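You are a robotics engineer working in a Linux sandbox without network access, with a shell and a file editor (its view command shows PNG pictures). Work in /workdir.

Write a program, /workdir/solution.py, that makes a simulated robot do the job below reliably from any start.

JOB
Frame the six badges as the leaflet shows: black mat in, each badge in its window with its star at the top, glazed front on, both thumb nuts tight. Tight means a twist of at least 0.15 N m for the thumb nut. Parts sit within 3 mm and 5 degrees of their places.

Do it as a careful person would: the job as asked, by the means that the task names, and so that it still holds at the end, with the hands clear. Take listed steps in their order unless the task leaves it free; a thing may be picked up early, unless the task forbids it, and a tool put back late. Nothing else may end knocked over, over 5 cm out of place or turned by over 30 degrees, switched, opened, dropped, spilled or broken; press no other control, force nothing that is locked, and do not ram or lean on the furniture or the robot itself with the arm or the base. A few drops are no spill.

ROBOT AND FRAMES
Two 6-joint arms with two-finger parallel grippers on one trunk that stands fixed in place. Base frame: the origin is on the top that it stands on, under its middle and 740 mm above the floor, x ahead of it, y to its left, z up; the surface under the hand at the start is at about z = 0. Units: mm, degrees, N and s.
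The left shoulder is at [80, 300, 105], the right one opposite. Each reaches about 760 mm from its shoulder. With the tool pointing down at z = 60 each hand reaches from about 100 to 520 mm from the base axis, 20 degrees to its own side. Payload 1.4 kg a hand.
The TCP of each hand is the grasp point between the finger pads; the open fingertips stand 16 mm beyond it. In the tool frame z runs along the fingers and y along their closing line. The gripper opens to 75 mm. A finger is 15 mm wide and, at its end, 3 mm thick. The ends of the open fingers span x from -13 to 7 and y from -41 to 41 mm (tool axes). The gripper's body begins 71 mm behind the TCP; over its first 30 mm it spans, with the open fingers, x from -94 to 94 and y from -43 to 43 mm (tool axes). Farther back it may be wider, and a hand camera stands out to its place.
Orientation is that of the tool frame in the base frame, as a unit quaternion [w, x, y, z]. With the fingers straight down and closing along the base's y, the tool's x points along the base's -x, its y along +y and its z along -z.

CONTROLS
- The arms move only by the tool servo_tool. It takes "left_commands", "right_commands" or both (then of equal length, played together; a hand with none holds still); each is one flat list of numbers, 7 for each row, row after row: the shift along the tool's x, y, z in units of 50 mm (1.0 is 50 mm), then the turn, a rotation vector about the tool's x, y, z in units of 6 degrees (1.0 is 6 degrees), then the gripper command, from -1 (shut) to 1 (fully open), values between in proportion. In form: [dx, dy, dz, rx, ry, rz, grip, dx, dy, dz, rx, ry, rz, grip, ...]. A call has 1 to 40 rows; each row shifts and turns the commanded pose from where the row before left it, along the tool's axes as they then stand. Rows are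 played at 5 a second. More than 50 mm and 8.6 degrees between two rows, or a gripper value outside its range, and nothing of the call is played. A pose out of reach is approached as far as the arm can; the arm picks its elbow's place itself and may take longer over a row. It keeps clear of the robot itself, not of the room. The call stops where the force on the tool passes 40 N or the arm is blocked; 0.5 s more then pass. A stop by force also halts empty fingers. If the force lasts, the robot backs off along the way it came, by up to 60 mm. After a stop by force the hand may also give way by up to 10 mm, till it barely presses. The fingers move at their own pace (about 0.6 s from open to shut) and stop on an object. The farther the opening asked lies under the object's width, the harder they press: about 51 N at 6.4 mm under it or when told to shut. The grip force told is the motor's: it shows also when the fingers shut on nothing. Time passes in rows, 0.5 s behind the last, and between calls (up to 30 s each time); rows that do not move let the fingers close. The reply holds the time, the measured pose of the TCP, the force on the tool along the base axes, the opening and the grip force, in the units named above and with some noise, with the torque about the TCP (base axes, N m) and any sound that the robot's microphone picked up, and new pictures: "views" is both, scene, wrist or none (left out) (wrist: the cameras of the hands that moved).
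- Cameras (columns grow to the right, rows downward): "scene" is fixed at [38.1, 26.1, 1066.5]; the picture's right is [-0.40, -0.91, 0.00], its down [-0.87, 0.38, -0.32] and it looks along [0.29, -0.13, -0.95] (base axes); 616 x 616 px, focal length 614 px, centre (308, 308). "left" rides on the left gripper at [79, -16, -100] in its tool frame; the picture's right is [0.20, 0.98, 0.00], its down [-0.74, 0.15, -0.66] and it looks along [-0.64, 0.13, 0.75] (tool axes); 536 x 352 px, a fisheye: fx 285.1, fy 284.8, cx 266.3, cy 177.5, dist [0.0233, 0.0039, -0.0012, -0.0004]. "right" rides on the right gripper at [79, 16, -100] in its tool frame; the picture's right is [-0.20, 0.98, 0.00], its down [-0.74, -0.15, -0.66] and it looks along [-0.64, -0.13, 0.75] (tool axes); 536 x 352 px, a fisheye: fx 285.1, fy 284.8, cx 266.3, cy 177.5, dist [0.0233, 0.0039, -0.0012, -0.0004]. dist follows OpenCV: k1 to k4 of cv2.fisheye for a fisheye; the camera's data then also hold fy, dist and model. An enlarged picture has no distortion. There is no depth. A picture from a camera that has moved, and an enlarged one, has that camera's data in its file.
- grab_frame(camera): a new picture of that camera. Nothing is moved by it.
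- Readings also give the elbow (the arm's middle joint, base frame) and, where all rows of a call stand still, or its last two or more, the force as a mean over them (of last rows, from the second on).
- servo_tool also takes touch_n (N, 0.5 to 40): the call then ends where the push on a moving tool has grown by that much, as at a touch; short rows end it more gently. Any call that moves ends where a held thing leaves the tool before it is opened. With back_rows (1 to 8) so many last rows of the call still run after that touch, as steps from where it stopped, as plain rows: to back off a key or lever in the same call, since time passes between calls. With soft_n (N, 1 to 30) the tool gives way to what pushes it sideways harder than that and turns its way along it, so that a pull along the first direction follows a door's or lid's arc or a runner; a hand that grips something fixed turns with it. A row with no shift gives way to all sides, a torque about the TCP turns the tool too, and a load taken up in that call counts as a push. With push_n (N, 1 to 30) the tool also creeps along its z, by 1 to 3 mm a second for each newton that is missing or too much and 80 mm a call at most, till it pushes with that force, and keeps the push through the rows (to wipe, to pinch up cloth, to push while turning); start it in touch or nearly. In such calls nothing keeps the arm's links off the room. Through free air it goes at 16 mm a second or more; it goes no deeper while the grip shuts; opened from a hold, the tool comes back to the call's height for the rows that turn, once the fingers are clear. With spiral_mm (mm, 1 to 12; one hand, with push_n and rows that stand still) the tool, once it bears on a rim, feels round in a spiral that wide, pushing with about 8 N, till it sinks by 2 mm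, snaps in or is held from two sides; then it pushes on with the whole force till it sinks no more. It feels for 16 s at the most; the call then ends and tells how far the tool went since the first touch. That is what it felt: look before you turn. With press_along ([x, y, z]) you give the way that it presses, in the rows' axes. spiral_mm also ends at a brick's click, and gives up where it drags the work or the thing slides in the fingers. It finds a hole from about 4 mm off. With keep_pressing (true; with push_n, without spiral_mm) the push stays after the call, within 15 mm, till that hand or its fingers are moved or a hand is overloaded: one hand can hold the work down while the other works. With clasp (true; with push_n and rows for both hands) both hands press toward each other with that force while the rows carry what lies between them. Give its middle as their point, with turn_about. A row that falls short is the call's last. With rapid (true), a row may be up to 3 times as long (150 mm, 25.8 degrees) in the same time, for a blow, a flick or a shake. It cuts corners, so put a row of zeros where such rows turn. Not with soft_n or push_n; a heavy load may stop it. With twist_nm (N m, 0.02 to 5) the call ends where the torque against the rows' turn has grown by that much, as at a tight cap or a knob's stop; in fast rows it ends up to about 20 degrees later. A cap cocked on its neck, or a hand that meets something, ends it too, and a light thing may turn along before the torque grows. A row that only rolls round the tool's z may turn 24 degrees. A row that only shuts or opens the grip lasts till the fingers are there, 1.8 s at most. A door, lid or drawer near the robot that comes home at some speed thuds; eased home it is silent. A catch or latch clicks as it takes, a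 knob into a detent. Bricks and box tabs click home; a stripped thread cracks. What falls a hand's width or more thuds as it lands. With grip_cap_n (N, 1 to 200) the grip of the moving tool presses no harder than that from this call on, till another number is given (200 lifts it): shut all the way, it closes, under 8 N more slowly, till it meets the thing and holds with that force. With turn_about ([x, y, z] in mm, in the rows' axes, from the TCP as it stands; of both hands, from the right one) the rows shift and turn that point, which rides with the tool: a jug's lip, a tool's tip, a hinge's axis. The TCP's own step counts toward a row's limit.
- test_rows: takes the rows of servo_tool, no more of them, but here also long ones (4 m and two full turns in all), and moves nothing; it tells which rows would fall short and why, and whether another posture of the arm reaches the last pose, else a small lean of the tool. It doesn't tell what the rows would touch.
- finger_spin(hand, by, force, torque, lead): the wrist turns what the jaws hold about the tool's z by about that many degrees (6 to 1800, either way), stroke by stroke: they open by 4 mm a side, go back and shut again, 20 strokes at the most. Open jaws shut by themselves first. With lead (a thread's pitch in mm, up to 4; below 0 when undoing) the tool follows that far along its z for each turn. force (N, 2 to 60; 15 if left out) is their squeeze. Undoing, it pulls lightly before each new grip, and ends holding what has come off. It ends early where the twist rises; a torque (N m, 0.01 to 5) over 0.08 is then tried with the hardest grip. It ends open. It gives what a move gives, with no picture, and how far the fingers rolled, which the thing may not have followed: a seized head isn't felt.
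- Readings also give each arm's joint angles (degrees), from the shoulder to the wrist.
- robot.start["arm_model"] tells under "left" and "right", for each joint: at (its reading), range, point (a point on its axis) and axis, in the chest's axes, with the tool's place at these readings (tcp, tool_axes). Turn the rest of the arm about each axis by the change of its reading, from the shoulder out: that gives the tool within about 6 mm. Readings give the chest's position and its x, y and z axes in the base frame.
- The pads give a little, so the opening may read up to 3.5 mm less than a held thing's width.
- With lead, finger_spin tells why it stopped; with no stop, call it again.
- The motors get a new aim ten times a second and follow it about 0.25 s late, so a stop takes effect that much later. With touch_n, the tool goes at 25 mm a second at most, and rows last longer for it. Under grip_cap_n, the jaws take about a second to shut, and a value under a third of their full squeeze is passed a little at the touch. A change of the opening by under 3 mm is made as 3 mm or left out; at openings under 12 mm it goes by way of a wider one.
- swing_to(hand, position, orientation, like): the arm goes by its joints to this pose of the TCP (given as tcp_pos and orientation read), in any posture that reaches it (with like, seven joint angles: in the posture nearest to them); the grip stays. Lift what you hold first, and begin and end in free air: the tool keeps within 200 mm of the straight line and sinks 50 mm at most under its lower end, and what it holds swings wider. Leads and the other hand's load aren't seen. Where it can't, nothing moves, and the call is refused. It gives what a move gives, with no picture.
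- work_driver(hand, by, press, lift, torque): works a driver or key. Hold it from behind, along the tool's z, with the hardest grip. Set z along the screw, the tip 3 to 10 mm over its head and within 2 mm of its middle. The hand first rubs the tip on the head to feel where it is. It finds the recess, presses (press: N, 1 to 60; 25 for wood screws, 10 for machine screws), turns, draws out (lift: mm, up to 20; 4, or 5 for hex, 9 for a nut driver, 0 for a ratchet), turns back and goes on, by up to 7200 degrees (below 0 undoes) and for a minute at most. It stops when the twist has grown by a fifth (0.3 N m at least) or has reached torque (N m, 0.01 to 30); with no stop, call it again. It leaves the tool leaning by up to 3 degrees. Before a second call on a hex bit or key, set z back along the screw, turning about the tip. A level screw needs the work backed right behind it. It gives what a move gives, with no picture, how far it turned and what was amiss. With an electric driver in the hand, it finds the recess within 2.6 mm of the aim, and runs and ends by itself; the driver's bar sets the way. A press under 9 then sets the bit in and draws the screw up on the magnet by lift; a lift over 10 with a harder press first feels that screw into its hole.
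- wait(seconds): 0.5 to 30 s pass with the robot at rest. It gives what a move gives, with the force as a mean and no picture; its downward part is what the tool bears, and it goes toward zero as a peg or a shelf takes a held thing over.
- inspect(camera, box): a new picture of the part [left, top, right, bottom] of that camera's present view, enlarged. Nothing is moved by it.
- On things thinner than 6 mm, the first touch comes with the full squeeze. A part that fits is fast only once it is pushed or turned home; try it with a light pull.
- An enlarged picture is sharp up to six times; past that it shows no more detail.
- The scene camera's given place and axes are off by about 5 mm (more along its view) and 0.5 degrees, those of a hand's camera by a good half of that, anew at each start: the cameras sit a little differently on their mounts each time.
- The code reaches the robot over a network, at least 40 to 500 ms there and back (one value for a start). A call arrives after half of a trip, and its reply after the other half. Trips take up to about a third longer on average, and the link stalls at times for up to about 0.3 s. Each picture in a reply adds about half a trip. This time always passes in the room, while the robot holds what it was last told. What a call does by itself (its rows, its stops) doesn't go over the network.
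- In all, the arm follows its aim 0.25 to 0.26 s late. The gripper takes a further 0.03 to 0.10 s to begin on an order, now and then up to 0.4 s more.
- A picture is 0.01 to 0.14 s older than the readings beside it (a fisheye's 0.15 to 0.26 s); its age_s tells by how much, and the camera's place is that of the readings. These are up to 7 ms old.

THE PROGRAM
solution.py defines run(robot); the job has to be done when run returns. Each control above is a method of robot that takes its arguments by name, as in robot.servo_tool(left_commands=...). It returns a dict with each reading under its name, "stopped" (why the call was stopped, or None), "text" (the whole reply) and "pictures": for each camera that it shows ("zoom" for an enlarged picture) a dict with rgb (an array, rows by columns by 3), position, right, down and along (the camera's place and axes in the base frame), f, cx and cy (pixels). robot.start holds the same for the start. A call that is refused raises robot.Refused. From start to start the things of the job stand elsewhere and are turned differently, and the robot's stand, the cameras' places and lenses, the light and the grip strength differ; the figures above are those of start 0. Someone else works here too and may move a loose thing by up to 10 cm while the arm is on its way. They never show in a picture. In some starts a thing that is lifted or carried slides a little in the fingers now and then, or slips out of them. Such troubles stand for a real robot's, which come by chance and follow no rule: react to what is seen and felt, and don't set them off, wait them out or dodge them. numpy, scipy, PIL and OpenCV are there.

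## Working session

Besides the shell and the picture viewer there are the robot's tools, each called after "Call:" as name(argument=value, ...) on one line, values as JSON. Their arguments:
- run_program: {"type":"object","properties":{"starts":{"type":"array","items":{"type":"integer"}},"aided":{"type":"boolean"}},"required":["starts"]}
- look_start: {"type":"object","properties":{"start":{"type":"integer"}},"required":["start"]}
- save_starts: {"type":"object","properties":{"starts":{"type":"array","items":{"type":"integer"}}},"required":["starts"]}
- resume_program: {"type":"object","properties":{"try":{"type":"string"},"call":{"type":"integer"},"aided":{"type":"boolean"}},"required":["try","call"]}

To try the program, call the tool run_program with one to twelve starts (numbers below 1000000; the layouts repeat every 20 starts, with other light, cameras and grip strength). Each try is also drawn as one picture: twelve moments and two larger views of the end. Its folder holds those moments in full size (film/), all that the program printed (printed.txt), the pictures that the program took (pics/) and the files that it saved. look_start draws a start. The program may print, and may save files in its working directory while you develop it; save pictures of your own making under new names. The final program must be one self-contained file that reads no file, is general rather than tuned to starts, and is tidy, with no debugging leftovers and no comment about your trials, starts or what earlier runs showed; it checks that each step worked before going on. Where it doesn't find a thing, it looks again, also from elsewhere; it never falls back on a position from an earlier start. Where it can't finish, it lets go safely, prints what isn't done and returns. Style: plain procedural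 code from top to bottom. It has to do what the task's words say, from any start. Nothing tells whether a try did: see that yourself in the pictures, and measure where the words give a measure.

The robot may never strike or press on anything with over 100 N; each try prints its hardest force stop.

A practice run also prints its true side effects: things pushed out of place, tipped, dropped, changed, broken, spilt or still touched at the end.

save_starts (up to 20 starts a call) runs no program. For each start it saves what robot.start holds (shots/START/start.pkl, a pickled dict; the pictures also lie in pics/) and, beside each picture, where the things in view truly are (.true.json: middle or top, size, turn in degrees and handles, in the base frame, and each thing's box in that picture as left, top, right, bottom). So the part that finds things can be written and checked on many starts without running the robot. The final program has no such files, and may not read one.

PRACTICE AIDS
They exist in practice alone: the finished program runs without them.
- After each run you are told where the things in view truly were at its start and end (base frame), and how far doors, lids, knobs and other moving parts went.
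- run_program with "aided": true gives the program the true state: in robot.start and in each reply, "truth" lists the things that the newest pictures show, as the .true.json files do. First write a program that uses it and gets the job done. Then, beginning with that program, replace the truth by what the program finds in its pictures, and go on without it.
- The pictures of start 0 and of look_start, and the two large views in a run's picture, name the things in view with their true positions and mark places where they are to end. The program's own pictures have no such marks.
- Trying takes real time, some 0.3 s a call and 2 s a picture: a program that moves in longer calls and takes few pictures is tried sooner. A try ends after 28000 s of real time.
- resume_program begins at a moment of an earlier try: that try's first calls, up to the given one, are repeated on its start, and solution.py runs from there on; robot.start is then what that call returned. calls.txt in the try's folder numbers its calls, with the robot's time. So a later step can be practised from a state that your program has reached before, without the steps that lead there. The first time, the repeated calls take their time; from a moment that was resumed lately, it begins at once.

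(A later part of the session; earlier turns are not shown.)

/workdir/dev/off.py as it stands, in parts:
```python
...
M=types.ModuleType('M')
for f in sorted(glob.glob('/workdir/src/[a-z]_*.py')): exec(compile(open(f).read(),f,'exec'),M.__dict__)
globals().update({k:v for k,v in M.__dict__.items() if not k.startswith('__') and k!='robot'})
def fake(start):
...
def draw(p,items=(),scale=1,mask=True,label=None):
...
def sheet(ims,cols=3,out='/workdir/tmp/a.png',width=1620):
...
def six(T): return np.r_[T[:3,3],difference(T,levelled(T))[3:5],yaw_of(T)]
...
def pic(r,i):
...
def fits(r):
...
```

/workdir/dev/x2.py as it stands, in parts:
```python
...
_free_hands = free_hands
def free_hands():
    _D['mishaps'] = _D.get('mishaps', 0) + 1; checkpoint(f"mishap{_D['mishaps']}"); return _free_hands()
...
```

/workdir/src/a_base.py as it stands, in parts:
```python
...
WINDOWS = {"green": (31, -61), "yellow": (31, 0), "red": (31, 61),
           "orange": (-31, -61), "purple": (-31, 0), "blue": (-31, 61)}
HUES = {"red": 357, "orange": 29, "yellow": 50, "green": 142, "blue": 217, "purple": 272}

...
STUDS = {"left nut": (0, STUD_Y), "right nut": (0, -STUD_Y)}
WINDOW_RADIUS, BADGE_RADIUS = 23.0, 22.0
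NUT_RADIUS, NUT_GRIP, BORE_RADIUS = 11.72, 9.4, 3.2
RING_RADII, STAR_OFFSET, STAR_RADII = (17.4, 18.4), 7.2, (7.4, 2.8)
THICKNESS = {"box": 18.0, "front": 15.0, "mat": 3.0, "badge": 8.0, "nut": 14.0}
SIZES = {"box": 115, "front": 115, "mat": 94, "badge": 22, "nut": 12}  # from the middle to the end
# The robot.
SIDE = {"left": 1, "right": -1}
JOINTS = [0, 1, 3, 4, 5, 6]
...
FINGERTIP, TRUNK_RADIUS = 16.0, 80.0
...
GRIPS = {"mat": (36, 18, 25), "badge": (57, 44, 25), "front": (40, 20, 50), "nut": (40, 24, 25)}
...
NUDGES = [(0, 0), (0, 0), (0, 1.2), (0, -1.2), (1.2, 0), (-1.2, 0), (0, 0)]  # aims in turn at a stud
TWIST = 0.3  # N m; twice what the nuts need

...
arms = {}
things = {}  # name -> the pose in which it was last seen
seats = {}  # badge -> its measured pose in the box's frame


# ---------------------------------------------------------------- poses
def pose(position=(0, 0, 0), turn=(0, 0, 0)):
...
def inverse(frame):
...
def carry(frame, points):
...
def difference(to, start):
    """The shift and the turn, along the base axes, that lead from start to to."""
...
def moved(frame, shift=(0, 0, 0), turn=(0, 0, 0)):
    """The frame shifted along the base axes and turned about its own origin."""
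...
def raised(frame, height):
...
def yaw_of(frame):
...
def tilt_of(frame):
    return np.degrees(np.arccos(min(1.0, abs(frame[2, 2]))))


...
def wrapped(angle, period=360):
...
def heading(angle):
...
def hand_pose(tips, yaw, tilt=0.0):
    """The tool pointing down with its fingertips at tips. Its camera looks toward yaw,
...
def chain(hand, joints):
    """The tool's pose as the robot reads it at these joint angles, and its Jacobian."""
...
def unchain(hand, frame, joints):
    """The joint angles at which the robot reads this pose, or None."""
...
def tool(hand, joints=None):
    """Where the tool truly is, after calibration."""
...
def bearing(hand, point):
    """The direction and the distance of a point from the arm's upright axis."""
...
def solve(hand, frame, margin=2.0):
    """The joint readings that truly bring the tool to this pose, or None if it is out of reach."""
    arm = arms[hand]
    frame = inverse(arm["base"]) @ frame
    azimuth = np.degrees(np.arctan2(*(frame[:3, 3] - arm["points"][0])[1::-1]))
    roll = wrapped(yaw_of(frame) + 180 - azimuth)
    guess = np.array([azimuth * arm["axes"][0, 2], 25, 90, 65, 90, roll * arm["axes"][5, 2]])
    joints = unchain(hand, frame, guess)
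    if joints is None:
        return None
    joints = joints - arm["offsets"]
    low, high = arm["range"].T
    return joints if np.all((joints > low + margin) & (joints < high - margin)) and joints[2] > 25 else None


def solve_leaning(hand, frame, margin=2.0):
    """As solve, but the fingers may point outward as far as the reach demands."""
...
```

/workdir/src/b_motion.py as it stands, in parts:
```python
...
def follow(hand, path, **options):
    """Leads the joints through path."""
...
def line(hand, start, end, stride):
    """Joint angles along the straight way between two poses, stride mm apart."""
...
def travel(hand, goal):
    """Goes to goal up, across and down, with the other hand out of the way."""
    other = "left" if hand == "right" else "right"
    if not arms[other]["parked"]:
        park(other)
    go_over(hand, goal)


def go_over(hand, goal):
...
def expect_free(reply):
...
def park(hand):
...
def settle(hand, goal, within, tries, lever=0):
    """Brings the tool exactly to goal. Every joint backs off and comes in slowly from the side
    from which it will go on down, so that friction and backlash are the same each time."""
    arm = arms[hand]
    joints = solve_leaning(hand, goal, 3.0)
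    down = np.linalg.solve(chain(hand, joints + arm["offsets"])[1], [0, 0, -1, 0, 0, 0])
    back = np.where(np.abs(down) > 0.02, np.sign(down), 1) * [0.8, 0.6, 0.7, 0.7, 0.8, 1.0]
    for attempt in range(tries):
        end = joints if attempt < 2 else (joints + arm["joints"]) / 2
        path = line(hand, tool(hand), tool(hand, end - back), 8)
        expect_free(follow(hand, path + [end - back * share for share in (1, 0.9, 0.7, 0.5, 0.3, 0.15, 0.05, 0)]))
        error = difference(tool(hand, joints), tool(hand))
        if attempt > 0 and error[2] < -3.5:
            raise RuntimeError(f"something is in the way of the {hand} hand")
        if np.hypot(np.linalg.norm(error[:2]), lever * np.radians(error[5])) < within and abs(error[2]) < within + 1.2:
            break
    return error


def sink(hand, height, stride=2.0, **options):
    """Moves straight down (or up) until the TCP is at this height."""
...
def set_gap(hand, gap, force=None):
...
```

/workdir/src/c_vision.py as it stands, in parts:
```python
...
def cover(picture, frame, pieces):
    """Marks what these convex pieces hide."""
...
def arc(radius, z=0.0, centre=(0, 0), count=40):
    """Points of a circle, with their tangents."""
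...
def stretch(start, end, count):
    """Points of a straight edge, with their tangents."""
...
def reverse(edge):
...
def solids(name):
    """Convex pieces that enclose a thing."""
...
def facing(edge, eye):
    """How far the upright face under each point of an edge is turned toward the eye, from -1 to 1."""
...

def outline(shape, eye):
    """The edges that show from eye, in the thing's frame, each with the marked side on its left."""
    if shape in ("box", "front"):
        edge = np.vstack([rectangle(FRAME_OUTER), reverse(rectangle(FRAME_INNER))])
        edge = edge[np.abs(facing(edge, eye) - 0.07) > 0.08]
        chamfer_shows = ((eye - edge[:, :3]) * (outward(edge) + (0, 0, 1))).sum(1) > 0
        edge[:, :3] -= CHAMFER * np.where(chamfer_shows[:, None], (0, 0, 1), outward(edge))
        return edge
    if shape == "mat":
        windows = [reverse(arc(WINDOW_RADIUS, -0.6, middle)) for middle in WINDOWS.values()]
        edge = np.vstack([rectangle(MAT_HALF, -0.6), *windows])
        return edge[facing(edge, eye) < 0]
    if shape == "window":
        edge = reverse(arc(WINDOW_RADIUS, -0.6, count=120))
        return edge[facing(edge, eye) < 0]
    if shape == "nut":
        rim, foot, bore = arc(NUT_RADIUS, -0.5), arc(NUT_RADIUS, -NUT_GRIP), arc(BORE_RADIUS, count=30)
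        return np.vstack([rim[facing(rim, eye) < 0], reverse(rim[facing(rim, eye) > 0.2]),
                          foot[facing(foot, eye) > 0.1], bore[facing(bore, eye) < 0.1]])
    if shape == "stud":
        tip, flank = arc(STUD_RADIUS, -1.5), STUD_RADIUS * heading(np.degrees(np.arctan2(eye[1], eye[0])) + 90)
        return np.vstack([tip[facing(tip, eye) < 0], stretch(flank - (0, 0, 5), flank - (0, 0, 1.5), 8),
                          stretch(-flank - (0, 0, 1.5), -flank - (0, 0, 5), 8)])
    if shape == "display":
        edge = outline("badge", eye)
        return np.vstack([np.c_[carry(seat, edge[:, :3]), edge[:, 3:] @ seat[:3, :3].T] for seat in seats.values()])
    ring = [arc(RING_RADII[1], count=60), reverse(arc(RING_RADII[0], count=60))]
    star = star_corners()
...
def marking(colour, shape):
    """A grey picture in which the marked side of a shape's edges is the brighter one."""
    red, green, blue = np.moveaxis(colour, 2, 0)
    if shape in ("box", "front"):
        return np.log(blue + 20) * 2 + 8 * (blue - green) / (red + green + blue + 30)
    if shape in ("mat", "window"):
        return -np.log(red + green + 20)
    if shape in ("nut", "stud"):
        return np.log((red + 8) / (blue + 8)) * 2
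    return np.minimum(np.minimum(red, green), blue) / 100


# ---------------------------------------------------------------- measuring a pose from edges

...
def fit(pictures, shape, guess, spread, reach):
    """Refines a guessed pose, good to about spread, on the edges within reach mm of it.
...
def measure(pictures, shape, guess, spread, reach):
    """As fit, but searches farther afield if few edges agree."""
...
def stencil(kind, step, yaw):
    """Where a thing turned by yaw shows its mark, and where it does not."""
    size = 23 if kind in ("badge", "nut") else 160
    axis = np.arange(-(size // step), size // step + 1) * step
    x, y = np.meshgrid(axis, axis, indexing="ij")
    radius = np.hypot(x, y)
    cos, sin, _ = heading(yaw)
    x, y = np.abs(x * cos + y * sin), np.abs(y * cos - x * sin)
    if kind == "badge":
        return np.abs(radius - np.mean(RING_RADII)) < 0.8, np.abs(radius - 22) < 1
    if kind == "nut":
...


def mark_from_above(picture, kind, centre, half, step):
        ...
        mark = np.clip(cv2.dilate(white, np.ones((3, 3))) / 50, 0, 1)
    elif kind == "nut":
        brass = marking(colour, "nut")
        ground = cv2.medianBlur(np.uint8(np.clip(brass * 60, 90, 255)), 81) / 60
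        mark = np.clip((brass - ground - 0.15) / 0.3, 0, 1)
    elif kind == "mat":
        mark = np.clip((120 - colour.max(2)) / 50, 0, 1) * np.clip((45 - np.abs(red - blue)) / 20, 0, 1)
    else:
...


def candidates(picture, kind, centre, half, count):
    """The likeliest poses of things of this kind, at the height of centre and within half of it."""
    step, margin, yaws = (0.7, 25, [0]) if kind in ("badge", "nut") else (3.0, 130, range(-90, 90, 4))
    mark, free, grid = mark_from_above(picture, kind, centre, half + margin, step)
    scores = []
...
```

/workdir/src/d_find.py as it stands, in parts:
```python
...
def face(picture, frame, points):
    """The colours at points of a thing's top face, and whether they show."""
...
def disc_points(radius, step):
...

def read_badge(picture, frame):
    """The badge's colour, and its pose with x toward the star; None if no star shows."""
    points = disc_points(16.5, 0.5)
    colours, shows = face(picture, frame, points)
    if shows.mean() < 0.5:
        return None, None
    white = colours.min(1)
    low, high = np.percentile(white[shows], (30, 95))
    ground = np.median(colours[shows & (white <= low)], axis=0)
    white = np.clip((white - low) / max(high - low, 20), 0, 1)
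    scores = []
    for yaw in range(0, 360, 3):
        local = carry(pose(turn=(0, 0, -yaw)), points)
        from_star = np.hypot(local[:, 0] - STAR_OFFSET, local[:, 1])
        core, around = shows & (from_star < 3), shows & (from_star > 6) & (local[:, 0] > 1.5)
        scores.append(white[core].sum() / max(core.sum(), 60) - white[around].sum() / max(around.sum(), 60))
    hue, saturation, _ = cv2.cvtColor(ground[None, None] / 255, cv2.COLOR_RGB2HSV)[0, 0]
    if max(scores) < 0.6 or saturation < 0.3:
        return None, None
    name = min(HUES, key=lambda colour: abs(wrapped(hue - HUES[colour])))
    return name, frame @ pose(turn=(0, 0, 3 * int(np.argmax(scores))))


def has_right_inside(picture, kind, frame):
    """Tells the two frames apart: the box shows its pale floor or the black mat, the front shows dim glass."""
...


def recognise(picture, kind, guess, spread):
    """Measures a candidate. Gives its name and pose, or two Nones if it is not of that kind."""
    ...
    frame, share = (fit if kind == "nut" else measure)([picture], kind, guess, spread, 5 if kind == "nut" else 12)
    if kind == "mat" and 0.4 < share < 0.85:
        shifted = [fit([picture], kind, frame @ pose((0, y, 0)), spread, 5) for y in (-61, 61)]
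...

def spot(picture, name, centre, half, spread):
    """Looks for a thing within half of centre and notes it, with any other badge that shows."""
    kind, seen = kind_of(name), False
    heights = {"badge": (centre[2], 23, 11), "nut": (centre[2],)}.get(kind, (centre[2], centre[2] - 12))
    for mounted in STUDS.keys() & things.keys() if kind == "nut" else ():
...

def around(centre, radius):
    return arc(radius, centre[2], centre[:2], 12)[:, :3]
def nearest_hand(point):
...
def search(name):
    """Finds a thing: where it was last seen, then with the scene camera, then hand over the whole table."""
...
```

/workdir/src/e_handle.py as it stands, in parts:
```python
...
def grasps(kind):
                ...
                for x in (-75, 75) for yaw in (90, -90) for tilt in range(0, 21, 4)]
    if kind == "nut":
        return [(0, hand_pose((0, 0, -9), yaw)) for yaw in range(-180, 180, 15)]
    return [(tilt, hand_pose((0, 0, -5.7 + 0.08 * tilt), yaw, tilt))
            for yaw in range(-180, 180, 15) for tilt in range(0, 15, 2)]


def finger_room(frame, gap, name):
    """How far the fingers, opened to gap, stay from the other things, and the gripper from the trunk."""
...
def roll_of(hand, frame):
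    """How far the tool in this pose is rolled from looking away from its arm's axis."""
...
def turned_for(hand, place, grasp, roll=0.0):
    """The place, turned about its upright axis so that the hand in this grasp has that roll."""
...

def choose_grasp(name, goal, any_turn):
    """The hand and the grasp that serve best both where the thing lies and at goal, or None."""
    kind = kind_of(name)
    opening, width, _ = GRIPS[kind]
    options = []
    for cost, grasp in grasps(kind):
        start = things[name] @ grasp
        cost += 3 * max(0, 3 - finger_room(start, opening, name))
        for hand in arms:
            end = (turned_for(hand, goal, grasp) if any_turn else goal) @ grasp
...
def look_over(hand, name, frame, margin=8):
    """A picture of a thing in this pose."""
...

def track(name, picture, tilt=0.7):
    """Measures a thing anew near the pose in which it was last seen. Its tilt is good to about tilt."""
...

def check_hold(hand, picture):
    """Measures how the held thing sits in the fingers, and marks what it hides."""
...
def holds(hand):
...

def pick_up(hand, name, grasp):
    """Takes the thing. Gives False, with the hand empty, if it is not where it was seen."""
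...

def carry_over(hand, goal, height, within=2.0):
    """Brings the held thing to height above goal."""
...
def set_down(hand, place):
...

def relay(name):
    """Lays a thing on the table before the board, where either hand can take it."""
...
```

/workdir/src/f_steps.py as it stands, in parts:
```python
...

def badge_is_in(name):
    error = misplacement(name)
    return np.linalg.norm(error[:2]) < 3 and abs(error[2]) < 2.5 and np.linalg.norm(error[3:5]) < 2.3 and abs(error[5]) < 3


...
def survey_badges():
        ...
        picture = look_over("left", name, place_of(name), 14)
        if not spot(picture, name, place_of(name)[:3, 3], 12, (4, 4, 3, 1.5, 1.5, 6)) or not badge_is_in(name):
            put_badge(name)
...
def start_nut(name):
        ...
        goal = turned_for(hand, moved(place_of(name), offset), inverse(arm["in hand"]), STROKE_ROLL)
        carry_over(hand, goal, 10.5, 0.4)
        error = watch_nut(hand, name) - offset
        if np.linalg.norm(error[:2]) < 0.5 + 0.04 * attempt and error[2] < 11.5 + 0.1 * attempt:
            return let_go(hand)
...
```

```bash
cd /workdir && cp -r src tmp/src_026 && python3 - <<'E'
def sub(p, old, new, count=1):
    s=open(p).read(); assert old in s, (p, old); open(p,'w').write(s.replace(old,new,count))
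def between(p, a, b, new):
    s=open(p).read(); i=s.index(a); j=s.index(b,i); open(p,'w').write(s[:i]+new+s[j:])
A,B,C,D,Eh,F,G=['src/'+n+'.py' for n in 'a_base b_motion c_vision d_find e_handle f_steps g_run'.split()]
sub(A,'HUES = {"red": 357, "orange": 29, "yellow": 50, "green": 142, "blue": 217, "purple": 272}','HUES = {"red": 358, "orange": 24, "yellow": 45, "green": 141, "blue": 220, "purple": 273}')
sub(A,'NUT_RADIUS, NUT_GRIP, BORE_RADIUS = 11.72, 9.4, 3.2','NUT_RADIUS, NUT_GRIP, COLLAR_RADIUS, BORE_RADIUS = 11.72, 9.4, 7.0, 3.2')
sub(A,'SIDE = {"left": 1, "right": -1}','SIDE, OTHER = {"left": 1, "right": -1}, {"left": "right", "right": "left"}')
sub(A,'''    return np.degrees(np.arccos(min(1.0, abs(frame[2, 2]))))
''','''    return np.degrees(np.arccos(np.clip(frame[2, 2], -1, 1)))


def spun_like(frame, other):
    """The frame, turned about its own z to agree best with other."""
    turn = (inverse(frame) @ other)[:2, :2]
    return frame @ pose(turn=(0, 0, np.degrees(np.arctan2(turn[1, 0] - turn[0, 1], turn.trace()))))
''')
between(A,'    azimuth = np.degrees(np.arctan2(*(frame[:3, 3]','    joints = unchain(hand, frame, guess)','''    azimuth = np.degrees(np.arctan2(*(carry(frame, (0, 0, -150)) - arm["points"][0])[1::-1]))
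    ahead, aside, up = frame[:3, 2] @ pose(turn=(0, 0, azimuth))[:3, :3]
    guess = np.array([-azimuth, 25, 90, 65 - np.degrees(np.arctan2(ahead, -up)), 90 + np.degrees(np.arcsin(aside)), 0])
    guess[5] = -yaw_of(inverse(chain(hand, guess)[0]) @ frame)
''')
sub(B,'''    other = "left" if hand == "right" else "right"
    if not arms[other]["parked"]:
        park(other)
''','''    if not arms[OTHER[hand]]["parked"]:
        park(OTHER[hand])
''')
sub(B,'''    for attempt in range(tries):
        end = joints''','''    blocked = 0
    for attempt in range(tries):
        end = joints''')
sub(B,'''        if attempt > 0 and error[2] < -3.5:
''','''        blocked = blocked + 1 if attempt > 0 and error[2] < -3.5 else 0
        if blocked > 1:
''')
sub(C,'''def outline(shape, eye):''','''def silhouette(radius, top, bottom, eye):
    """The outer edge of an upright cylinder."""
    rim, foot, side = arc(radius, top), arc(radius, bottom), facing(arc(radius, top), eye)
    flank = radius * heading(np.degrees(np.arctan2(eye[1], eye[0])) + 90)
    count = int((top - bottom) * 0.6 * side.max())
    return np.vstack([rim[side < 0] if eye[2] > top else reverse(rim[side > 0]),
                      foot[side > 0.1] if eye[2] > bottom else reverse(foot[side < 0]),
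                      stretch(flank + (0, 0, bottom), flank + (0, 0, top), max(count, 0)),
                      stretch((0, 0, top) - flank, (0, 0, bottom) - flank, max(count, 0))])


def beside(edge, radius, top, bottom, eye):
    """The points of an edge that show neither before nor behind an upright cylinder."""
    sight = eye - edge[:, :3]
    ends = np.sort((np.array([top, bottom]) - edge[:, 2:3]) / (sight[:, 2:] + 1e-9))
    share = np.clip(-(edge[:, :2] * sight[:, :2]).sum(1) / (sight[:, :2] ** 2).sum(1), *ends.T)
    return edge[np.linalg.norm(edge[:, :2] + share[:, None] * sight[:, :2], axis=1) > radius + 0.3]


def nut_outline(eye):
    head, collar = (NUT_RADIUS, -0.5, -NUT_GRIP), (COLLAR_RADIUS, -NUT_GRIP, -THICKNESS["nut"])
    edges = [beside(silhouette(*head, eye), *collar, eye), beside(silhouette(*collar, eye), *head, eye)]
    rim, slope = arc(NUT_RADIUS, -0.5), eye[2] / np.linalg.norm(eye)
    bore = arc(BORE_RADIUS, 0 if slope > 0 else -THICKNESS["nut"], count=30)
    if abs(slope) > 0.3:
        edges.append((bore if slope > 0 else reverse(bore))[facing(bore, eye) < 0.1])
    if slope > 0.6:
        edges.append(reverse(rim[facing(rim, eye) > 0.2]))
    return np.vstack(edges)


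def outline(shape, eye):''')
between(C,'''    if shape == "nut":
        rim, foot, bore''','    if shape == "stud":','''    if shape == "nut":
        return nut_outline(eye)
    if shape in HUES:
        return silhouette(BADGE_RADIUS, -2, -THICKNESS["badge"], eye)
''')
sub(C,'''    """The edges that show from eye, in the thing's frame, each with the marked side on its left."""''','''    """The edges that show from eye, in the thing's frame, each with the marked side on its left.
    A badge has three shapes: its "ring", the whole print of a "badge", and the plain disc of its colour."""''')
sub(C,'''        return np.log((red + 8) / (blue + 8)) * 2
''','''        return np.log((red + 8) / (blue + 8)) * 2
    if shape in HUES:
        tint = np.cos(np.radians(HUES[shape] - np.array([0, 120, 240], np.float32)))
        return np.log(colour + 12) @ tint
''')
sub(C,'''    size = 23 if kind in ("badge", "nut") else 160''','''    size = 160 if kind in ("box", "front", "mat") else 23 if kind in ("badge", "nut") else 32''')
sub(C,'''    if kind == "nut":
        return radius < 11, np.abs(radius - 19) < 4
''','''    if kind == "nut":
        return radius < 11, np.abs(radius - 19) < 4
    if kind in HUES:
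        return radius < 20, np.abs(radius - 28) < 3
''')
sub(C,'''    elif kind == "nut":
        brass = marking(colour, "nut")
        ground = cv2.medianBlur(np.uint8(np.clip(brass * 60, 90, 255)), 81) / 60
        mark = np.clip((brass - ground - 0.15) / 0.3, 0, 1)
''','''    elif kind == "nut" or kind in HUES:
        tint = marking(colour, kind)
        ground = cv2.medianBlur(np.uint8(np.clip(tint * 60, 90 if kind == "nut" else 30, 255)), 81) / 60
        mark = np.clip((tint - ground - 0.15) / 0.3, 0, 1)
''')
sub(C,'''    step, margin, yaws = (0.7, 25, [0]) if kind in ("badge", "nut") else (3.0, 130, range(-90, 90, 4))
''','''    step, margin, yaws = (0.7, 25, [0]) if kind in ("badge", "nut") else (1.5, 40, [0])
    if kind in ("box", "front", "mat"):
        step, margin, yaws = 3.0, 130, range(-90, 90, 4)
''')
between(D,'def read_badge(picture, frame):','def has_right_inside','''def read_badge(picture, frame):
    """The badge's colour, the turn of its star, and how well star and lettering match the face."""
    points = disc_points(16.5, 0.5)
    colours, shows = face(picture, frame, points)
    if shows.mean() < 0.5:
        return None, 0, 0
    colours, (x, y, _) = colours[shows], points[shows].T
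    white, turns = colours.min(1), np.arange(0, 360, 3)[:, None]
    up, aside = (np.cos(np.radians(turn)) * x + np.sin(np.radians(turn)) * y for turn in (turns, turns + 90))
    from_point = np.abs(wrapped(np.degrees(np.arctan2(aside, up - STAR_OFFSET)), 72))
    star = np.hypot(up - STAR_OFFSET, aside) * np.interp(from_point, (0, 36), 1 / np.array(STAR_RADII)) < 1
    rows = np.vstack([white, star + 0.55 * ((np.abs(up + 5) < 4) & (np.abs(aside) < 12))])
    glare = np.linalg.qr(np.c_[x * 0 + 1, x, y, x * x, x * y, y * y])[0]
    rows = rows - rows @ glare @ glare.T
    scores = rows[1:] @ rows[0] / np.linalg.norm(rows[1:], axis=1) / np.hypot(np.linalg.norm(rows[0]), 200)
    ground = np.median(colours[white <= np.percentile(white, 30)], axis=0)
    hue, saturation, _ = cv2.cvtColor(ground[None, None] / 255, cv2.COLOR_RGB2HSV)[0, 0]
    name = min(HUES, key=lambda colour: abs(wrapped(hue - HUES[colour])))
    return name if saturation > 0.25 else None, turns[scores.argmax(), 0], scores.max()


''')
between(D,'def recognise(picture, kind, guess, spread):','    if kind == "mat" and 0.4','''def flipped(frame, kind):
    return frame @ pose((0, 0, -THICKNESS[kind]), (180, 0, 0))


def recognise_badge(picture, guess, spread):
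    frame, share = fit([picture], "ring", guess, spread, 3)
    name, turn, match = read_badge(picture, frame) if share > 0.6 else (None, 0, 0)
    if not name or match < 0.4:
        return None, None
    return name, fit([picture], "badge", frame @ pose(turn=(0, 0, turn)), spread, 0.8)[0]


def recognise_disc(picture, name, guess, spread):
    """A badge that leans or lies on its face is first found by its colour."""
    spread = (*spread[:3], 12, 12, 1)
    frame, share = measure([picture], name, guess, spread, 5)
    colour, _, match = read_badge(picture, frame)
    if share < 0.7 or colour != name:
        return None, None
    found = recognise_badge(picture, frame, spread)
    return found if found[0] or match > 0.25 else (name, flipped(frame, "badge"))


def recognise_nut(picture, guess, spread):
    """A nut may also lean on its collar, lie on its side or stand on its head."""
    frame, share = fit([picture], "nut", guess, spread, 5)
    if 0.2 < share < 0.88:
        turns = [tilt * heading(angle) for tilt in (44, 90) for angle in range(0, 360, 30)] + [(180, 0, 0)]
        middle = frame @ pose((0, 0, -5)) if share > 0.4 else guess
        other, its_share = max((fit([picture], "nut", middle @ pose(turn=turn) @ pose((0, 0, 5)),
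                                    (*spread[:3], 3, 3, 15), 4) for turn in turns), key=lambda result: result[1])
        if its_share > max(0.78, share + 0.08):
            return "nut", other
    return ("nut", frame) if share > 0.6 else (None, None)


def recognise(picture, kind, guess, spread):
    """Measures a candidate. Gives its name and pose, or two Nones if it is not of that kind."""
    if kind == "badge":
        return recognise_badge(picture, guess, spread)
    if kind == "nut":
        return recognise_nut(picture, guess, spread)
    if kind in HUES:
        return recognise_disc(picture, kind, guess, spread)
    frame, share = measure([picture], kind, guess, spread, 12)
''')
sub(D,'''        return None, None
    return kind, frame
''','''        return None, None
    return kind, frame @ pose(turn=(0, 0, wrapped(yaw_of(frame), 180) - yaw_of(frame)))
''')
between(D,'    heights = {"badge"','def around(','''    heights = {"badge": (centre[2], 23, 11), "nut": (centre[2], 30, 12)}.get(kind, (centre[2], centre[2] - 12))
    for mounted in STUDS.keys() & things.keys() if kind == "nut" else ():
        cover(picture, things[mounted], [2.2 * piece for piece in solids(mounted)])
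    for shape in dict.fromkeys((kind, name)):
        for height in heights:
            for guess in candidates(picture, shape, np.r_[centre[:2], height], half, 6 if shape in ("badge", "nut") else 2):
                if seen and shape != "badge":
                    break
                found, frame = recognise(picture, shape, guess, spread)
                if found:
                    things[found], seen = frame, seen or found == name
            if seen:
                return True
    return False


''')
E
cd dev && cat > t19.py <<'E'
from off import *
# IK check with the new guess
fake(0); rng=np.random.default_rng(0)
for h in SIDE:
    bad=n=0
    for _ in range(600):
        q=np.array([rng.uniform(-80,80),rng.uniform(-10,80),rng.uniform(35,150),rng.uniform(-60,84),rng.uniform(20,160),rng.uniform(-112,112)])
        T=tool(h,q)
        if not 10<T[2,3]<300 or bearing(h,carry(T,(0,0,-180)))[1]<140 or T[2,2]>.15: continue
        r=solve(h,T); n+=1; bad+= r is None or np.abs(r-q).max()>.5
    print(h,n,bad)
# faces
D=[e for e in pickle.load(open('/workdir/tmp/faces.pkl','rb')) if e['sh'].mean()>.5]; R=[]
for e in D[::2]:
    M.face=lambda *a:(e['c'].astype(np.float32),e['sh']); n,t,m=M.read_badge(None,None); R.append((n==e['name'],abs(wrapped(t-e['true'])),m))
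R=np.array(R); print((R[:,0]==0).sum(),(R[:,1]>12).sum(),np.percentile(R[:,2],(0,1,5,50)))
M.face=face
ims=[]
for r,i,name,c,half in (('023_25',61,'orange',(287,4,22),110),('023_25',62,'orange',(287,4,22),40),('023_25',63,'orange',(287,4,22),110),('023_32',79,'nut',(285,347,22),25),('025_23',79,'nut',(350,230,22),60),('023_32',81,'nut',(285,269,22),25)):
    p=pic(r,i); things.clear(); t=time.time(); ok=spot(p,name,np.array(c,float),half,[20,20,6,1.5,1.5,6]); T=things.get(name)
    print(r,i,ok,None if T is None else (T[:3,3],tilt_of(T).round()),f'{time.time()-t:.1f}s', None if T is None else fit([p],name,T,(2,2,2,2,2,2),1)[1])
    ims.append(draw(p,[(name,T)] if ok else []))
sheet(ims,3)
E
python3 t19.py
```

```text
left 196 0
right 196 70
0 0 [0.46 0.52 0.59 0.74]
023_25 61 True (array([291.68,   3.33,   5.81]), np.float64(179.0)) 1.6s 0.9318181818181818
023_25 62 True (array([295.33,   3.58,   8.54]), np.float64(173.0)) 0.3s 0.896551724137931
023_25 63 True (array([295.63,   3.07,   4.86]), np.float64(174.0)) 1.5s 0.9523809523809523
023_32 79 True (array([291.32, 351.56,  24.56]), np.float64(34.0)) 1.5s 0.9428571428571428
025_23 79 True (array([334.13, 233.84,  27.37]), np.float64(175.0)) 1.3s 0.8166666666666667
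023_32 81 True (array([285.71, 269.51,  22.15]), np.float64(2.0)) 1.5s 0.8857142857142857
```

View /workdir/tmp/a.png

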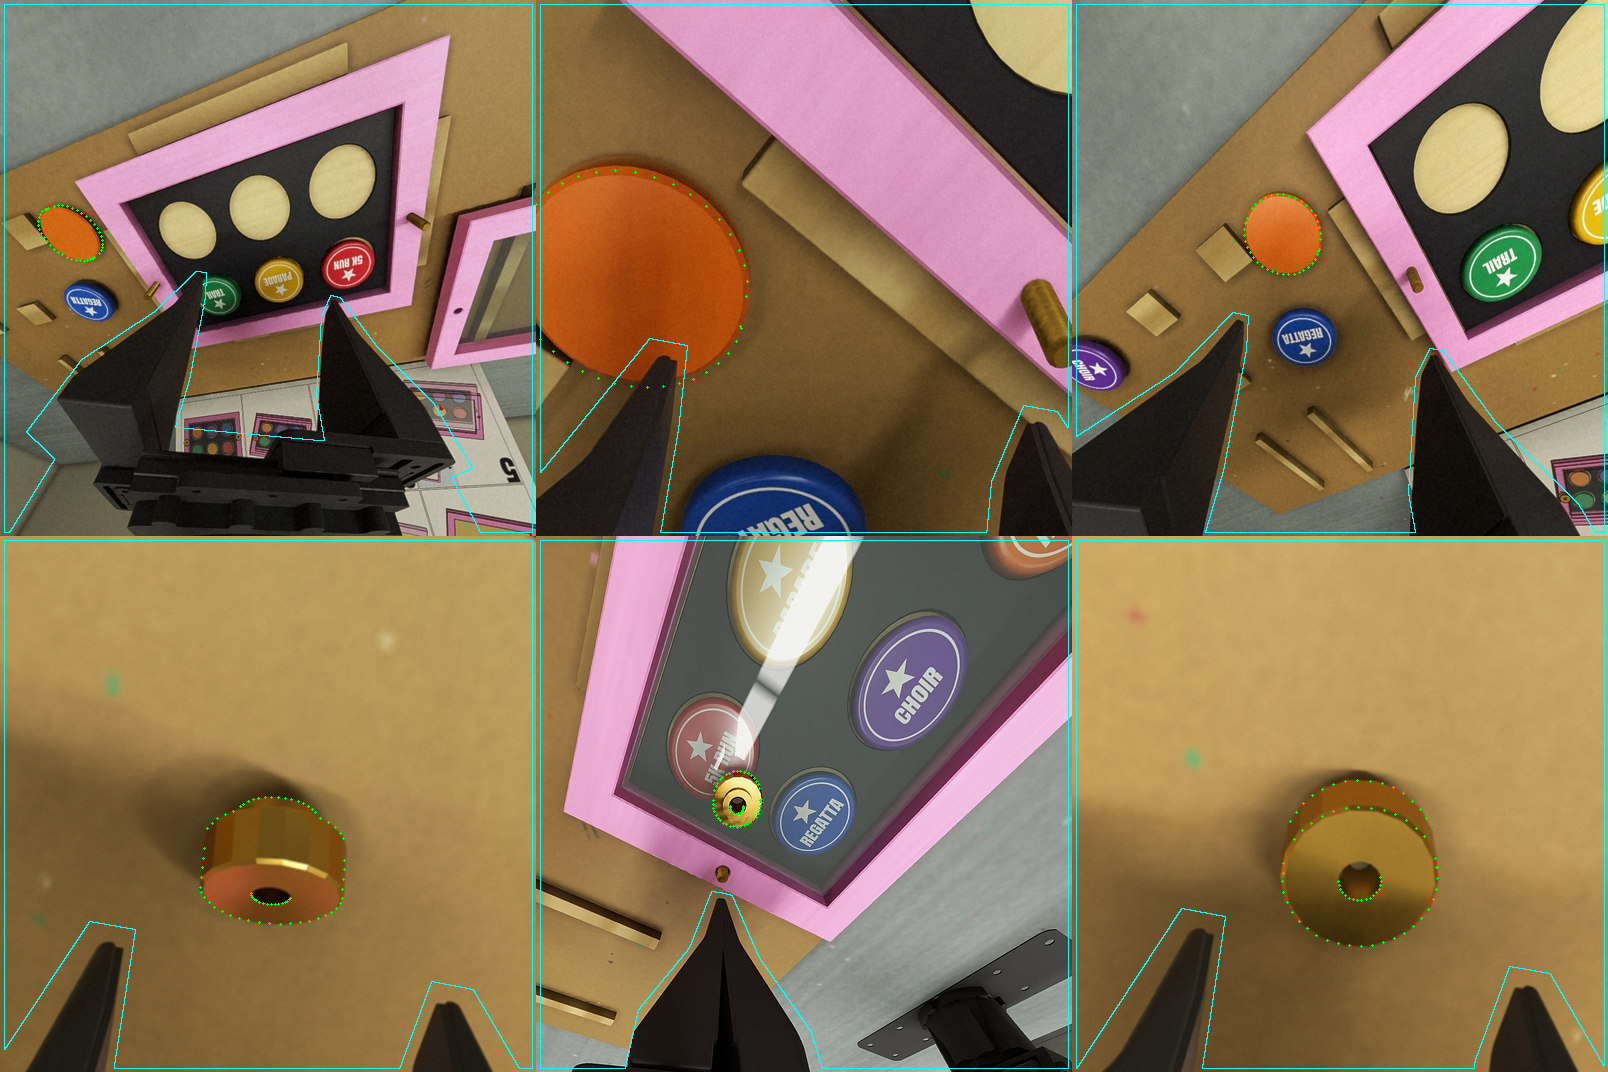

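```bash
cd /workdir && cat > dev/ed.py <<'E'
def sub(p, old, new, count=1):
    s=open(p).read(); assert old in s, (p, old); open(p,'w').write(s.replace(old,new,count))
def between(p, a, b, new):
    s=open(p).read(); i=s.index(a); j=s.index(b,i) if b else len(s); open(p,'w').write(s[:i]+new+s[j:])
A,B,C,D,H,F,G=['/workdir/src/'+n+'.py' for n in 'a_base b_motion c_vision d_find e_handle f_steps g_run'.split()]
E
cd dev && python3 - <<'E'
from ed import *
between(A,'    guess = np.array([-azimuth','    joints = unchain(hand, frame, guess)','''    pitch, swing = np.degrees([np.arctan2(ahead, -up), np.arcsin(aside)])
    guess = np.array([azimuth * arm["axes"][0, 2], 25, 90, 65 - pitch, 90 + swing * arm["axes"][4, 0], 0])
    guess[5] = -yaw_of(inverse(chain(hand, guess)[0]) @ frame) * arm["axes"][5, 2]
''')
sub(D,'''    return found if found[0] or match > 0.25 else (name, flipped(frame, "badge"))
''','''    if found[0] or match > 0.25:
        return found
    return name, fit([picture], name, frame @ pose((0, 0, -10), (180, 0, 0)), spread, 3)[0]
''')
between(D,'def flipped(','def recognise_badge','')
# handling
between(H,'def choose_grasp(name, goal, any_turn):','    options = []','''def choose_grasp(name, goal, any_turn):
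    """The hand and the grasp that serve best both where the thing lies and at goal, or None."""
    kind = kind_of(name)
    opening, width, _ = GRIPS[kind]
''')
sub(H,'''        cost += 3 * max(0, 3 - finger_room(start, opening, name))
''','''        cost += 3 * max(0, 3 - finger_room(start, opening, name)) + staleness(name, start)
''')
sub(H,'''def choose_grasp(''','''def staleness(name, frame):
    """A cost for coming at a thing from a side that has failed before."""
    return sum(3 * (abs(wrapped(yaw - yaw_of(frame))) < 20) for other, yaw in failures if other == name)


def choose_straddle(name):
    """A hand and an upright grasp across the disc of a badge or nut that lies askew."""
    frame, options = things[name], []
    middle = carry(frame, (0, 0, -4.5))
    tips = middle - (0, 0, min(5, (middle[2] - carry(frame, np.vstack(solids(name)))[:, 2].min()) / 2))
    hand, lean = nearest_hand(tips), np.degrees(np.arctan2(frame[1, 2], frame[0, 2]))
    for yaw in range(0, 360, 15 if tilt_of(frame) > 180 - ASKEW else 180):
        goal = hand_pose(tips, lean + yaw)
        roll = abs(roll_of(hand, goal))
        if roll < 105:
            crowding = 3 * max(0, 3 - finger_room(goal, GRIPS[kind_of(name)][0], name))
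            options.append((crowding + roll / 40 + staleness(name, goal), goal))
    goal = min(options, key=lambda option: option[0])[1]
    goal[:3, :3] = tool(hand, solve_leaning(hand, raised(goal, 20), 4.0))[:3, :3]
    return hand, inverse(frame) @ moved(goal, tips - carry(goal, (0, 0, FINGERTIP)))


def choose_grasp(''')
between(H,'def track(name, picture','def check_hold','''def shape_of(name):
    """The shape by which a thing is measured as it now lies."""
    return name if name in WINDOWS and tilt_of(things[name]) > 90 else kind_of(name)


def find_near(name, picture, spread):
    """Looks for a thing within 25 mm of its noted pose. A thing that shows no turn keeps the noted one."""
    before = things[name]
    found = spot(picture, name, carry(before, np.vstack(solids(name))).max(0) * (0, 0, 1) + before[:3, 3] * (1, 1, 0),
                 25, spread)
    if found and shape_of(name) in ("nut", *WINDOWS):
        things[name] = spun_like(things[name], before)
    return found


def track(name, picture, tilt=0.7):
    """Measures a thing anew near the pose in which it was last seen. Its tilt is good to about tilt."""
    frame, share = measure([picture], shape_of(name), things[name], (4, 4, 3, tilt, tilt, 2), 5)
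    if share > 0.65:
        things[name] = frame
    elif not find_near(name, picture, (20, 20, 6, tilt, tilt, 6)):
        raise RuntimeError(f"the {name} is not where it was")


''')
between(H,'def pick_up(hand, name, grasp):','def carry_over','''def grip(hand, name, grasp):
    """Shuts the fingers, which centre the thing between them."""
    arm = arms[hand]
    set_gap(hand, 0, GRIPS[kind_of(name)][2])
    arm["held"], arm["in hand"] = name, inverse(tool(hand)) @ things[name]
    arm["in hand"][1, 3] = inverse(grasp)[1, 3]
    if not holds(hand):
        raise RuntimeError(f"the fingers missed the {name}")


def pick_up(hand, name, grasp):
    """Takes the thing. Gives False, with the hand empty, if it is not where it was seen."""
    arm, kind = arms[hand], kind_of(name)
    planned = things[name]
    failures.append((name, yaw_of(planned @ grasp)))
    set_gap(hand, GRIPS[kind][0])
    travel(hand, raised(planned @ grasp, 45))
    if not find_near(name, look_over(hand, name, planned, 25), arm["spread"]):
        search(name)
        return False
    if np.abs(difference(things[name], planned)[3:]).max() > (15 if tilt_of(planned) > ASKEW else 8):
        return False
    if tilt_of(planned) > ASKEW:
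        grasp = inverse(things[name]) @ moved(planned @ grasp, difference(things[name], planned)[:3])
    rim = carry(things[name], np.vstack(solids(name)))[:, 2].max()
    above = 5 + rim - carry(things[name] @ grasp, (0, 0, FINGERTIP))[2]
    for _ in range(3):
        settle(hand, raised(things[name] @ grasp, min(above, 40)), 1.0, 2)
        track(name, look_over(hand, name, things[name]))
        goal = things[name] @ grasp
        error = difference(goal, tool(hand))
        if np.linalg.norm(error[:2]) > 12 or np.abs(error[3:]).max() > 8:
            return False
        if np.linalg.norm(error[:2]) < (1.2 if kind == "nut" else 2.0):
            break
    expect_free(sink(hand, goal[2, 3]))
    arm["taken from"] = things[name]
    grip(hand, name, grasp)
    expect_free(sink(hand, goal[2, 3] + 14, 3))
    failures.pop()
    return True


''')
between(H,'def relay(name):','def free_hands','''def spare_places(name):
    """Free places on the table before the board, where either hand can take a badge or nut."""
    others = [frame for other, frame in things.items() if other != name]
    for y in (0, 50, -50, 100, -100):
        place = pose((things["box"][0, 3] - 130 - SIZES[kind_of(name)], y, THICKNESS[kind_of(name)]))
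        if all(np.linalg.norm(difference(frame, place)[:2]) > 75 for frame in others):
            yield place


def relay(name):
    """Lays a thing aside for the hand that can bring it to its place."""
    for place in spare_places(name) if kind_of(name) in ("badge", "nut") else ():
        choice = choose_grasp(name, place, True)
        if choice:
            hand, grasp = choice
            if pick_up(hand, name, grasp):
                set_down(hand, turned_for(hand, place, grasp))
            return
    del things[name]
    raise RuntimeError(f"no hand reaches the {name}")


def hand_over(giver):
    """Passes a thing that was taken upside down to the other hand, which takes it from the opposite side."""
    taker, name = OTHER[giver], arms[giver]["held"]
    grasp = hand_pose((0, 0, -8 if name == "nut" else -6), 0)
    travel(giver, hand_pose((300, 0, 200), -90 * SIDE[giver], 90))
    set_gap(taker, GRIPS[kind_of(name)][0])
    frame = spun_like(tool(giver) @ arms[giver]["in hand"], tool(giver) @ pose(turn=(0, 0, 90)))
    go_over(taker, frame @ pose((0, 0, 50)) @ grasp)
    for distance in (22, 14):
        picture = look_over(taker, name, frame, 25)
        picture["pose"] = inverse(frame) @ picture["pose"]
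        if not spot(picture, name, np.zeros(3), 25, (20, 20, 10, 2, 2, 6)) or tilt_of(things[name]) > 20:
            raise RuntimeError(f"the {taker} hand does not see the {name} in the other")
        things[name], frame = frame @ things[name], frame @ spun_like(things[name], np.eye(4))
        settle(taker, frame @ pose((0, 0, distance)) @ grasp, 1.0, 3)
    expect_free(follow(taker, line(taker, tool(taker), frame @ grasp, 2)))
    arms[taker]["taken from"] = next(spare_places(name))
    grip(taker, name, grasp)
    set_gap(giver, arms[giver]["gap"] + 14)
    arms[giver]["held"] = None
    expect_free(follow(giver, line(giver, tool(giver), tool(giver) @ pose((0, 0, -50)), 6)))
    return taker


def set_upright(name):
    """Takes a badge or nut that lies askew and lays it aside, tipped so far that it comes to rest upright."""
    hand, grasp = choose_straddle(name)
    if not pick_up(hand, name, grasp):
        return
    if tilt_of(things[name]) > 125:
        hand = hand_over(hand)
    x, _, z = arms[hand]["in hand"][:3, 2]
    tips = min(spare_places(name), key=lambda place: bearing(hand, place[:3, 3])[1])[:3, 3]
    frame = hand_pose(tips, -90 * SIDE[hand], np.clip(np.degrees(np.arctan2(-x, -z)), -28, 28))
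    place = frame @ arms[hand]["in hand"]
    set_down(hand, raised(place, -carry(place, np.vstack(solids(name)))[:, 2].min()))
    search(name)


def fetch(name, goal):
    """Takes the thing in a hand that can bring it to goal, and gives that hand."""
    if name not in things:
        search(name)
    for _ in range(8):
        if kind_of(name) in ("badge", "nut") and tilt_of(things[name]) > ASKEW:
            set_upright(name)
            continue
        choice = choose_grasp(name, goal, name == "nut")
        if choice is None:
            relay(name)
        elif pick_up(choice[0], name, choice[1]):
            return choice[0]
    raise RuntimeError(f"the {name} could not be picked up")


''')
sub(A,'''TWIST = 0.3''','''ASKEW = 15.0  # a badge or nut that leans more than this is first set upright
TWIST = 0.3''')
sub(A,'''seats = {}  # badge -> its measured pose in the box's frame
''','''seats = {}  # badge -> its measured pose in the box's frame
failures = []  # (name, the tool's yaw) of each vain try to pick a thing up
''')
sub(F,'''    return np.linalg.norm(error[:2]) < 3 and abs(error[2]) < 2.5 and np.linalg.norm(error[3:5]) < 2.3 and abs(error[5]) < 3
''','''    return np.linalg.norm(error[:3]) < 8 and np.linalg.norm(error[3:5]) < 2.3 and abs(error[5]) < 3
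''')
sub(F,'''def badge_is_in(name):
''','''def badge_is_in(name):
    """So near its window, a badge lies level only if it has dropped in."""
''')
sub(F,'(4, 4, 3, 1.5, 1.5, 6)) or not badge_is_in','(4, 4, 3, 5, 5, 6)) or not badge_is_in')
sub(F,'carry_over(hand, goal, 10.5, 0.4)','carry_over(hand, goal, 10.8, 0.4)')
sub(F,'error[2] < 11.5 + 0.1 * attempt','error[2] < 11.8 + 0.1 * attempt')
E
sed -i 's/^# faces/raise SystemExit/' t19.py; python3 t19.py; cat > t20.py <<'E'
from off import *
fake(0)
for h in SIDE:
  for x in (140,190):
    for y in (0,50,100):
        print(h,x,y,[t for t in range(-40,41,4) if solve(h,hand_pose((x,y*SIDE[h],6),-90*SIDE[h],t),3) is not None][::100], end=' | ')
  print()
  for x in (250,300,350):
    g=hand_pose((x,0,200),-90*SIDE[h],90); print(x,solve(h,g),[solve(OTHER[h],g@pose((0,0,d),(0,0,s))@hand_pose((0,0,0),0)) for s in (90,-90) for d in (16,)])
# survey tilt with a wide prior
for r in ('026_40','026_53','026_46'):
  for F in fits(r):
    if F['shape']=='ring' and tuple(F['spread'])==(4,4,3,1.5,1.5,6) and F['q']>.9:
        p=pic(r,F['ids'][0]); o=[]
        for t in ((0,0,0),(4,0,0),(0,4,0)):
            n,T=recognise_badge(p,moved(F['guess'],turn=t),(4,4,3,5,5,6)); o.append(six(T)[3:5] if n else None)
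        print(r,n,*o)
E
python3 t20.py | head -30
```

```text
left 196 0
right 196 0
left 140 0 [-24] | left 140 50 [-32] | left 140 100 [-40] | left 190 0 [-20] | left 190 50 [-28] | left 190 100 [-36] | 
250 [ 31.8  -22.21 150.69 -38.48  31.79  -0.  ] [array([ 26.73,  -4.42, 149.97, -55.55,  26.72,  90.  ]), array([ 38.88, -25.69, 163.93, -48.25,  38.89, -90.  ])]
300 [ 26.14 -10.57 142.89 -42.32  26.14  -0.  ] [array([ 22.53,   5.39, 140.05, -55.44,  22.53,  90.  ]), array([ 30.99, -12.8 , 156.62, -53.83,  30.99, -90.  ])]
350 [ 22.1   -0.06 133.54 -43.49  22.1   -0.  ] [array([ 19.43,  14.35, 128.97, -53.33,  19.43,  90.  ]), array([ 25.58,  -1.91, 147.67, -55.76,  25.58, -90.  ])]
right 140 0 [-24] | right 140 50 [-32] | right 140 100 [-40] | right 190 0 [-20] | right 190 50 [-28] | right 190 100 [-36] | 
250 [ 31.8  -22.22 150.67 -38.45  31.8   -0.  ] [array([ 38.91, -25.7 , 163.98, -48.28,  38.91, -90.  ]), array([ 26.72,  -4.37, 149.99, -55.63,  26.72,  90.  ])]
300 [ 26.14 -10.58 142.88 -42.3   26.14  -0.  ] [array([ 31.01, -12.81, 156.67, -53.86,  31.01, -90.  ]), array([ 22.53,   5.43, 140.06, -55.5 ,  22.52,  90.  ])]
350 [ 22.1   -0.06 133.53 -43.47  22.1   -0.  ] [array([ 25.59,  -1.93, 147.72, -55.8 ,  25.59, -90.  ]), array([ 19.42,  14.39, 128.98, -53.37,  19.42,  90.  ])]
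026_40 green [0.28 0.45] [0.28 0.45] [0.28 0.44]
026_40 yellow [0.28 0.47] [0.28 0.46] [0.28 0.47]
026_40 red [0.31 0.47] [0.31 0.47] [0.31 0.47]
026_40 orange [0.28 0.46] [0.28 0.46] [0.28 0.46]
026_40 purple [0.31 0.46] [0.31 0.46] [0.31 0.46]
026_40 blue [0.33 0.48] [0.33 0.47] [0.33 0.48]
026_53 green [0.13 0.41] [0.13 0.41] [0.13 0.41]
026_53 green [ 0.22 -0.17] [ 0.22 -0.17] [ 0.22 -0.17]
026_53 green [0.28 0.02] [0.28 0.03] [0.28 0.03]
026_53 yellow [0.25 0.01] [0.26 0.02] [0.25 0.02]
026_53 green [0.48 0.17] [0.48 0.17] [0.48 0.17]
026_53 yellow [0.47 0.17] [0.48 0.18] [0.47 0.18]
026_53 red [0.47 0.15] [0.48 0.15] [0.47 0.16]
026_53 orange [0.43 0.15] [0.43 0.15] [0.43 0.15]
026_53 purple [0.45 0.14] [0.46 0.14] [0.45 0.14]
026_53 blue [0.4  0.16] [0.41 0.16] [0.4  0.16]
026_46 green [0.13 0.36] [0.14 0.35] [0.14 0.35]
026_46 yellow [0.16 0.38] [0.17 0.38] [0.17 0.38]
026_46 red [0.25 0.36] [0.25 0.36] [0.24 0.36]
026_46 orange [0.19 0.43] [0.19 0.42] [0.19 0.42]
026_46 purple [0.25 0.46] [0.25 0.46] [0.25 0.46]
026_46 blue [0.25 0.44] [0.26 0.45] [0.25 0.45]
```

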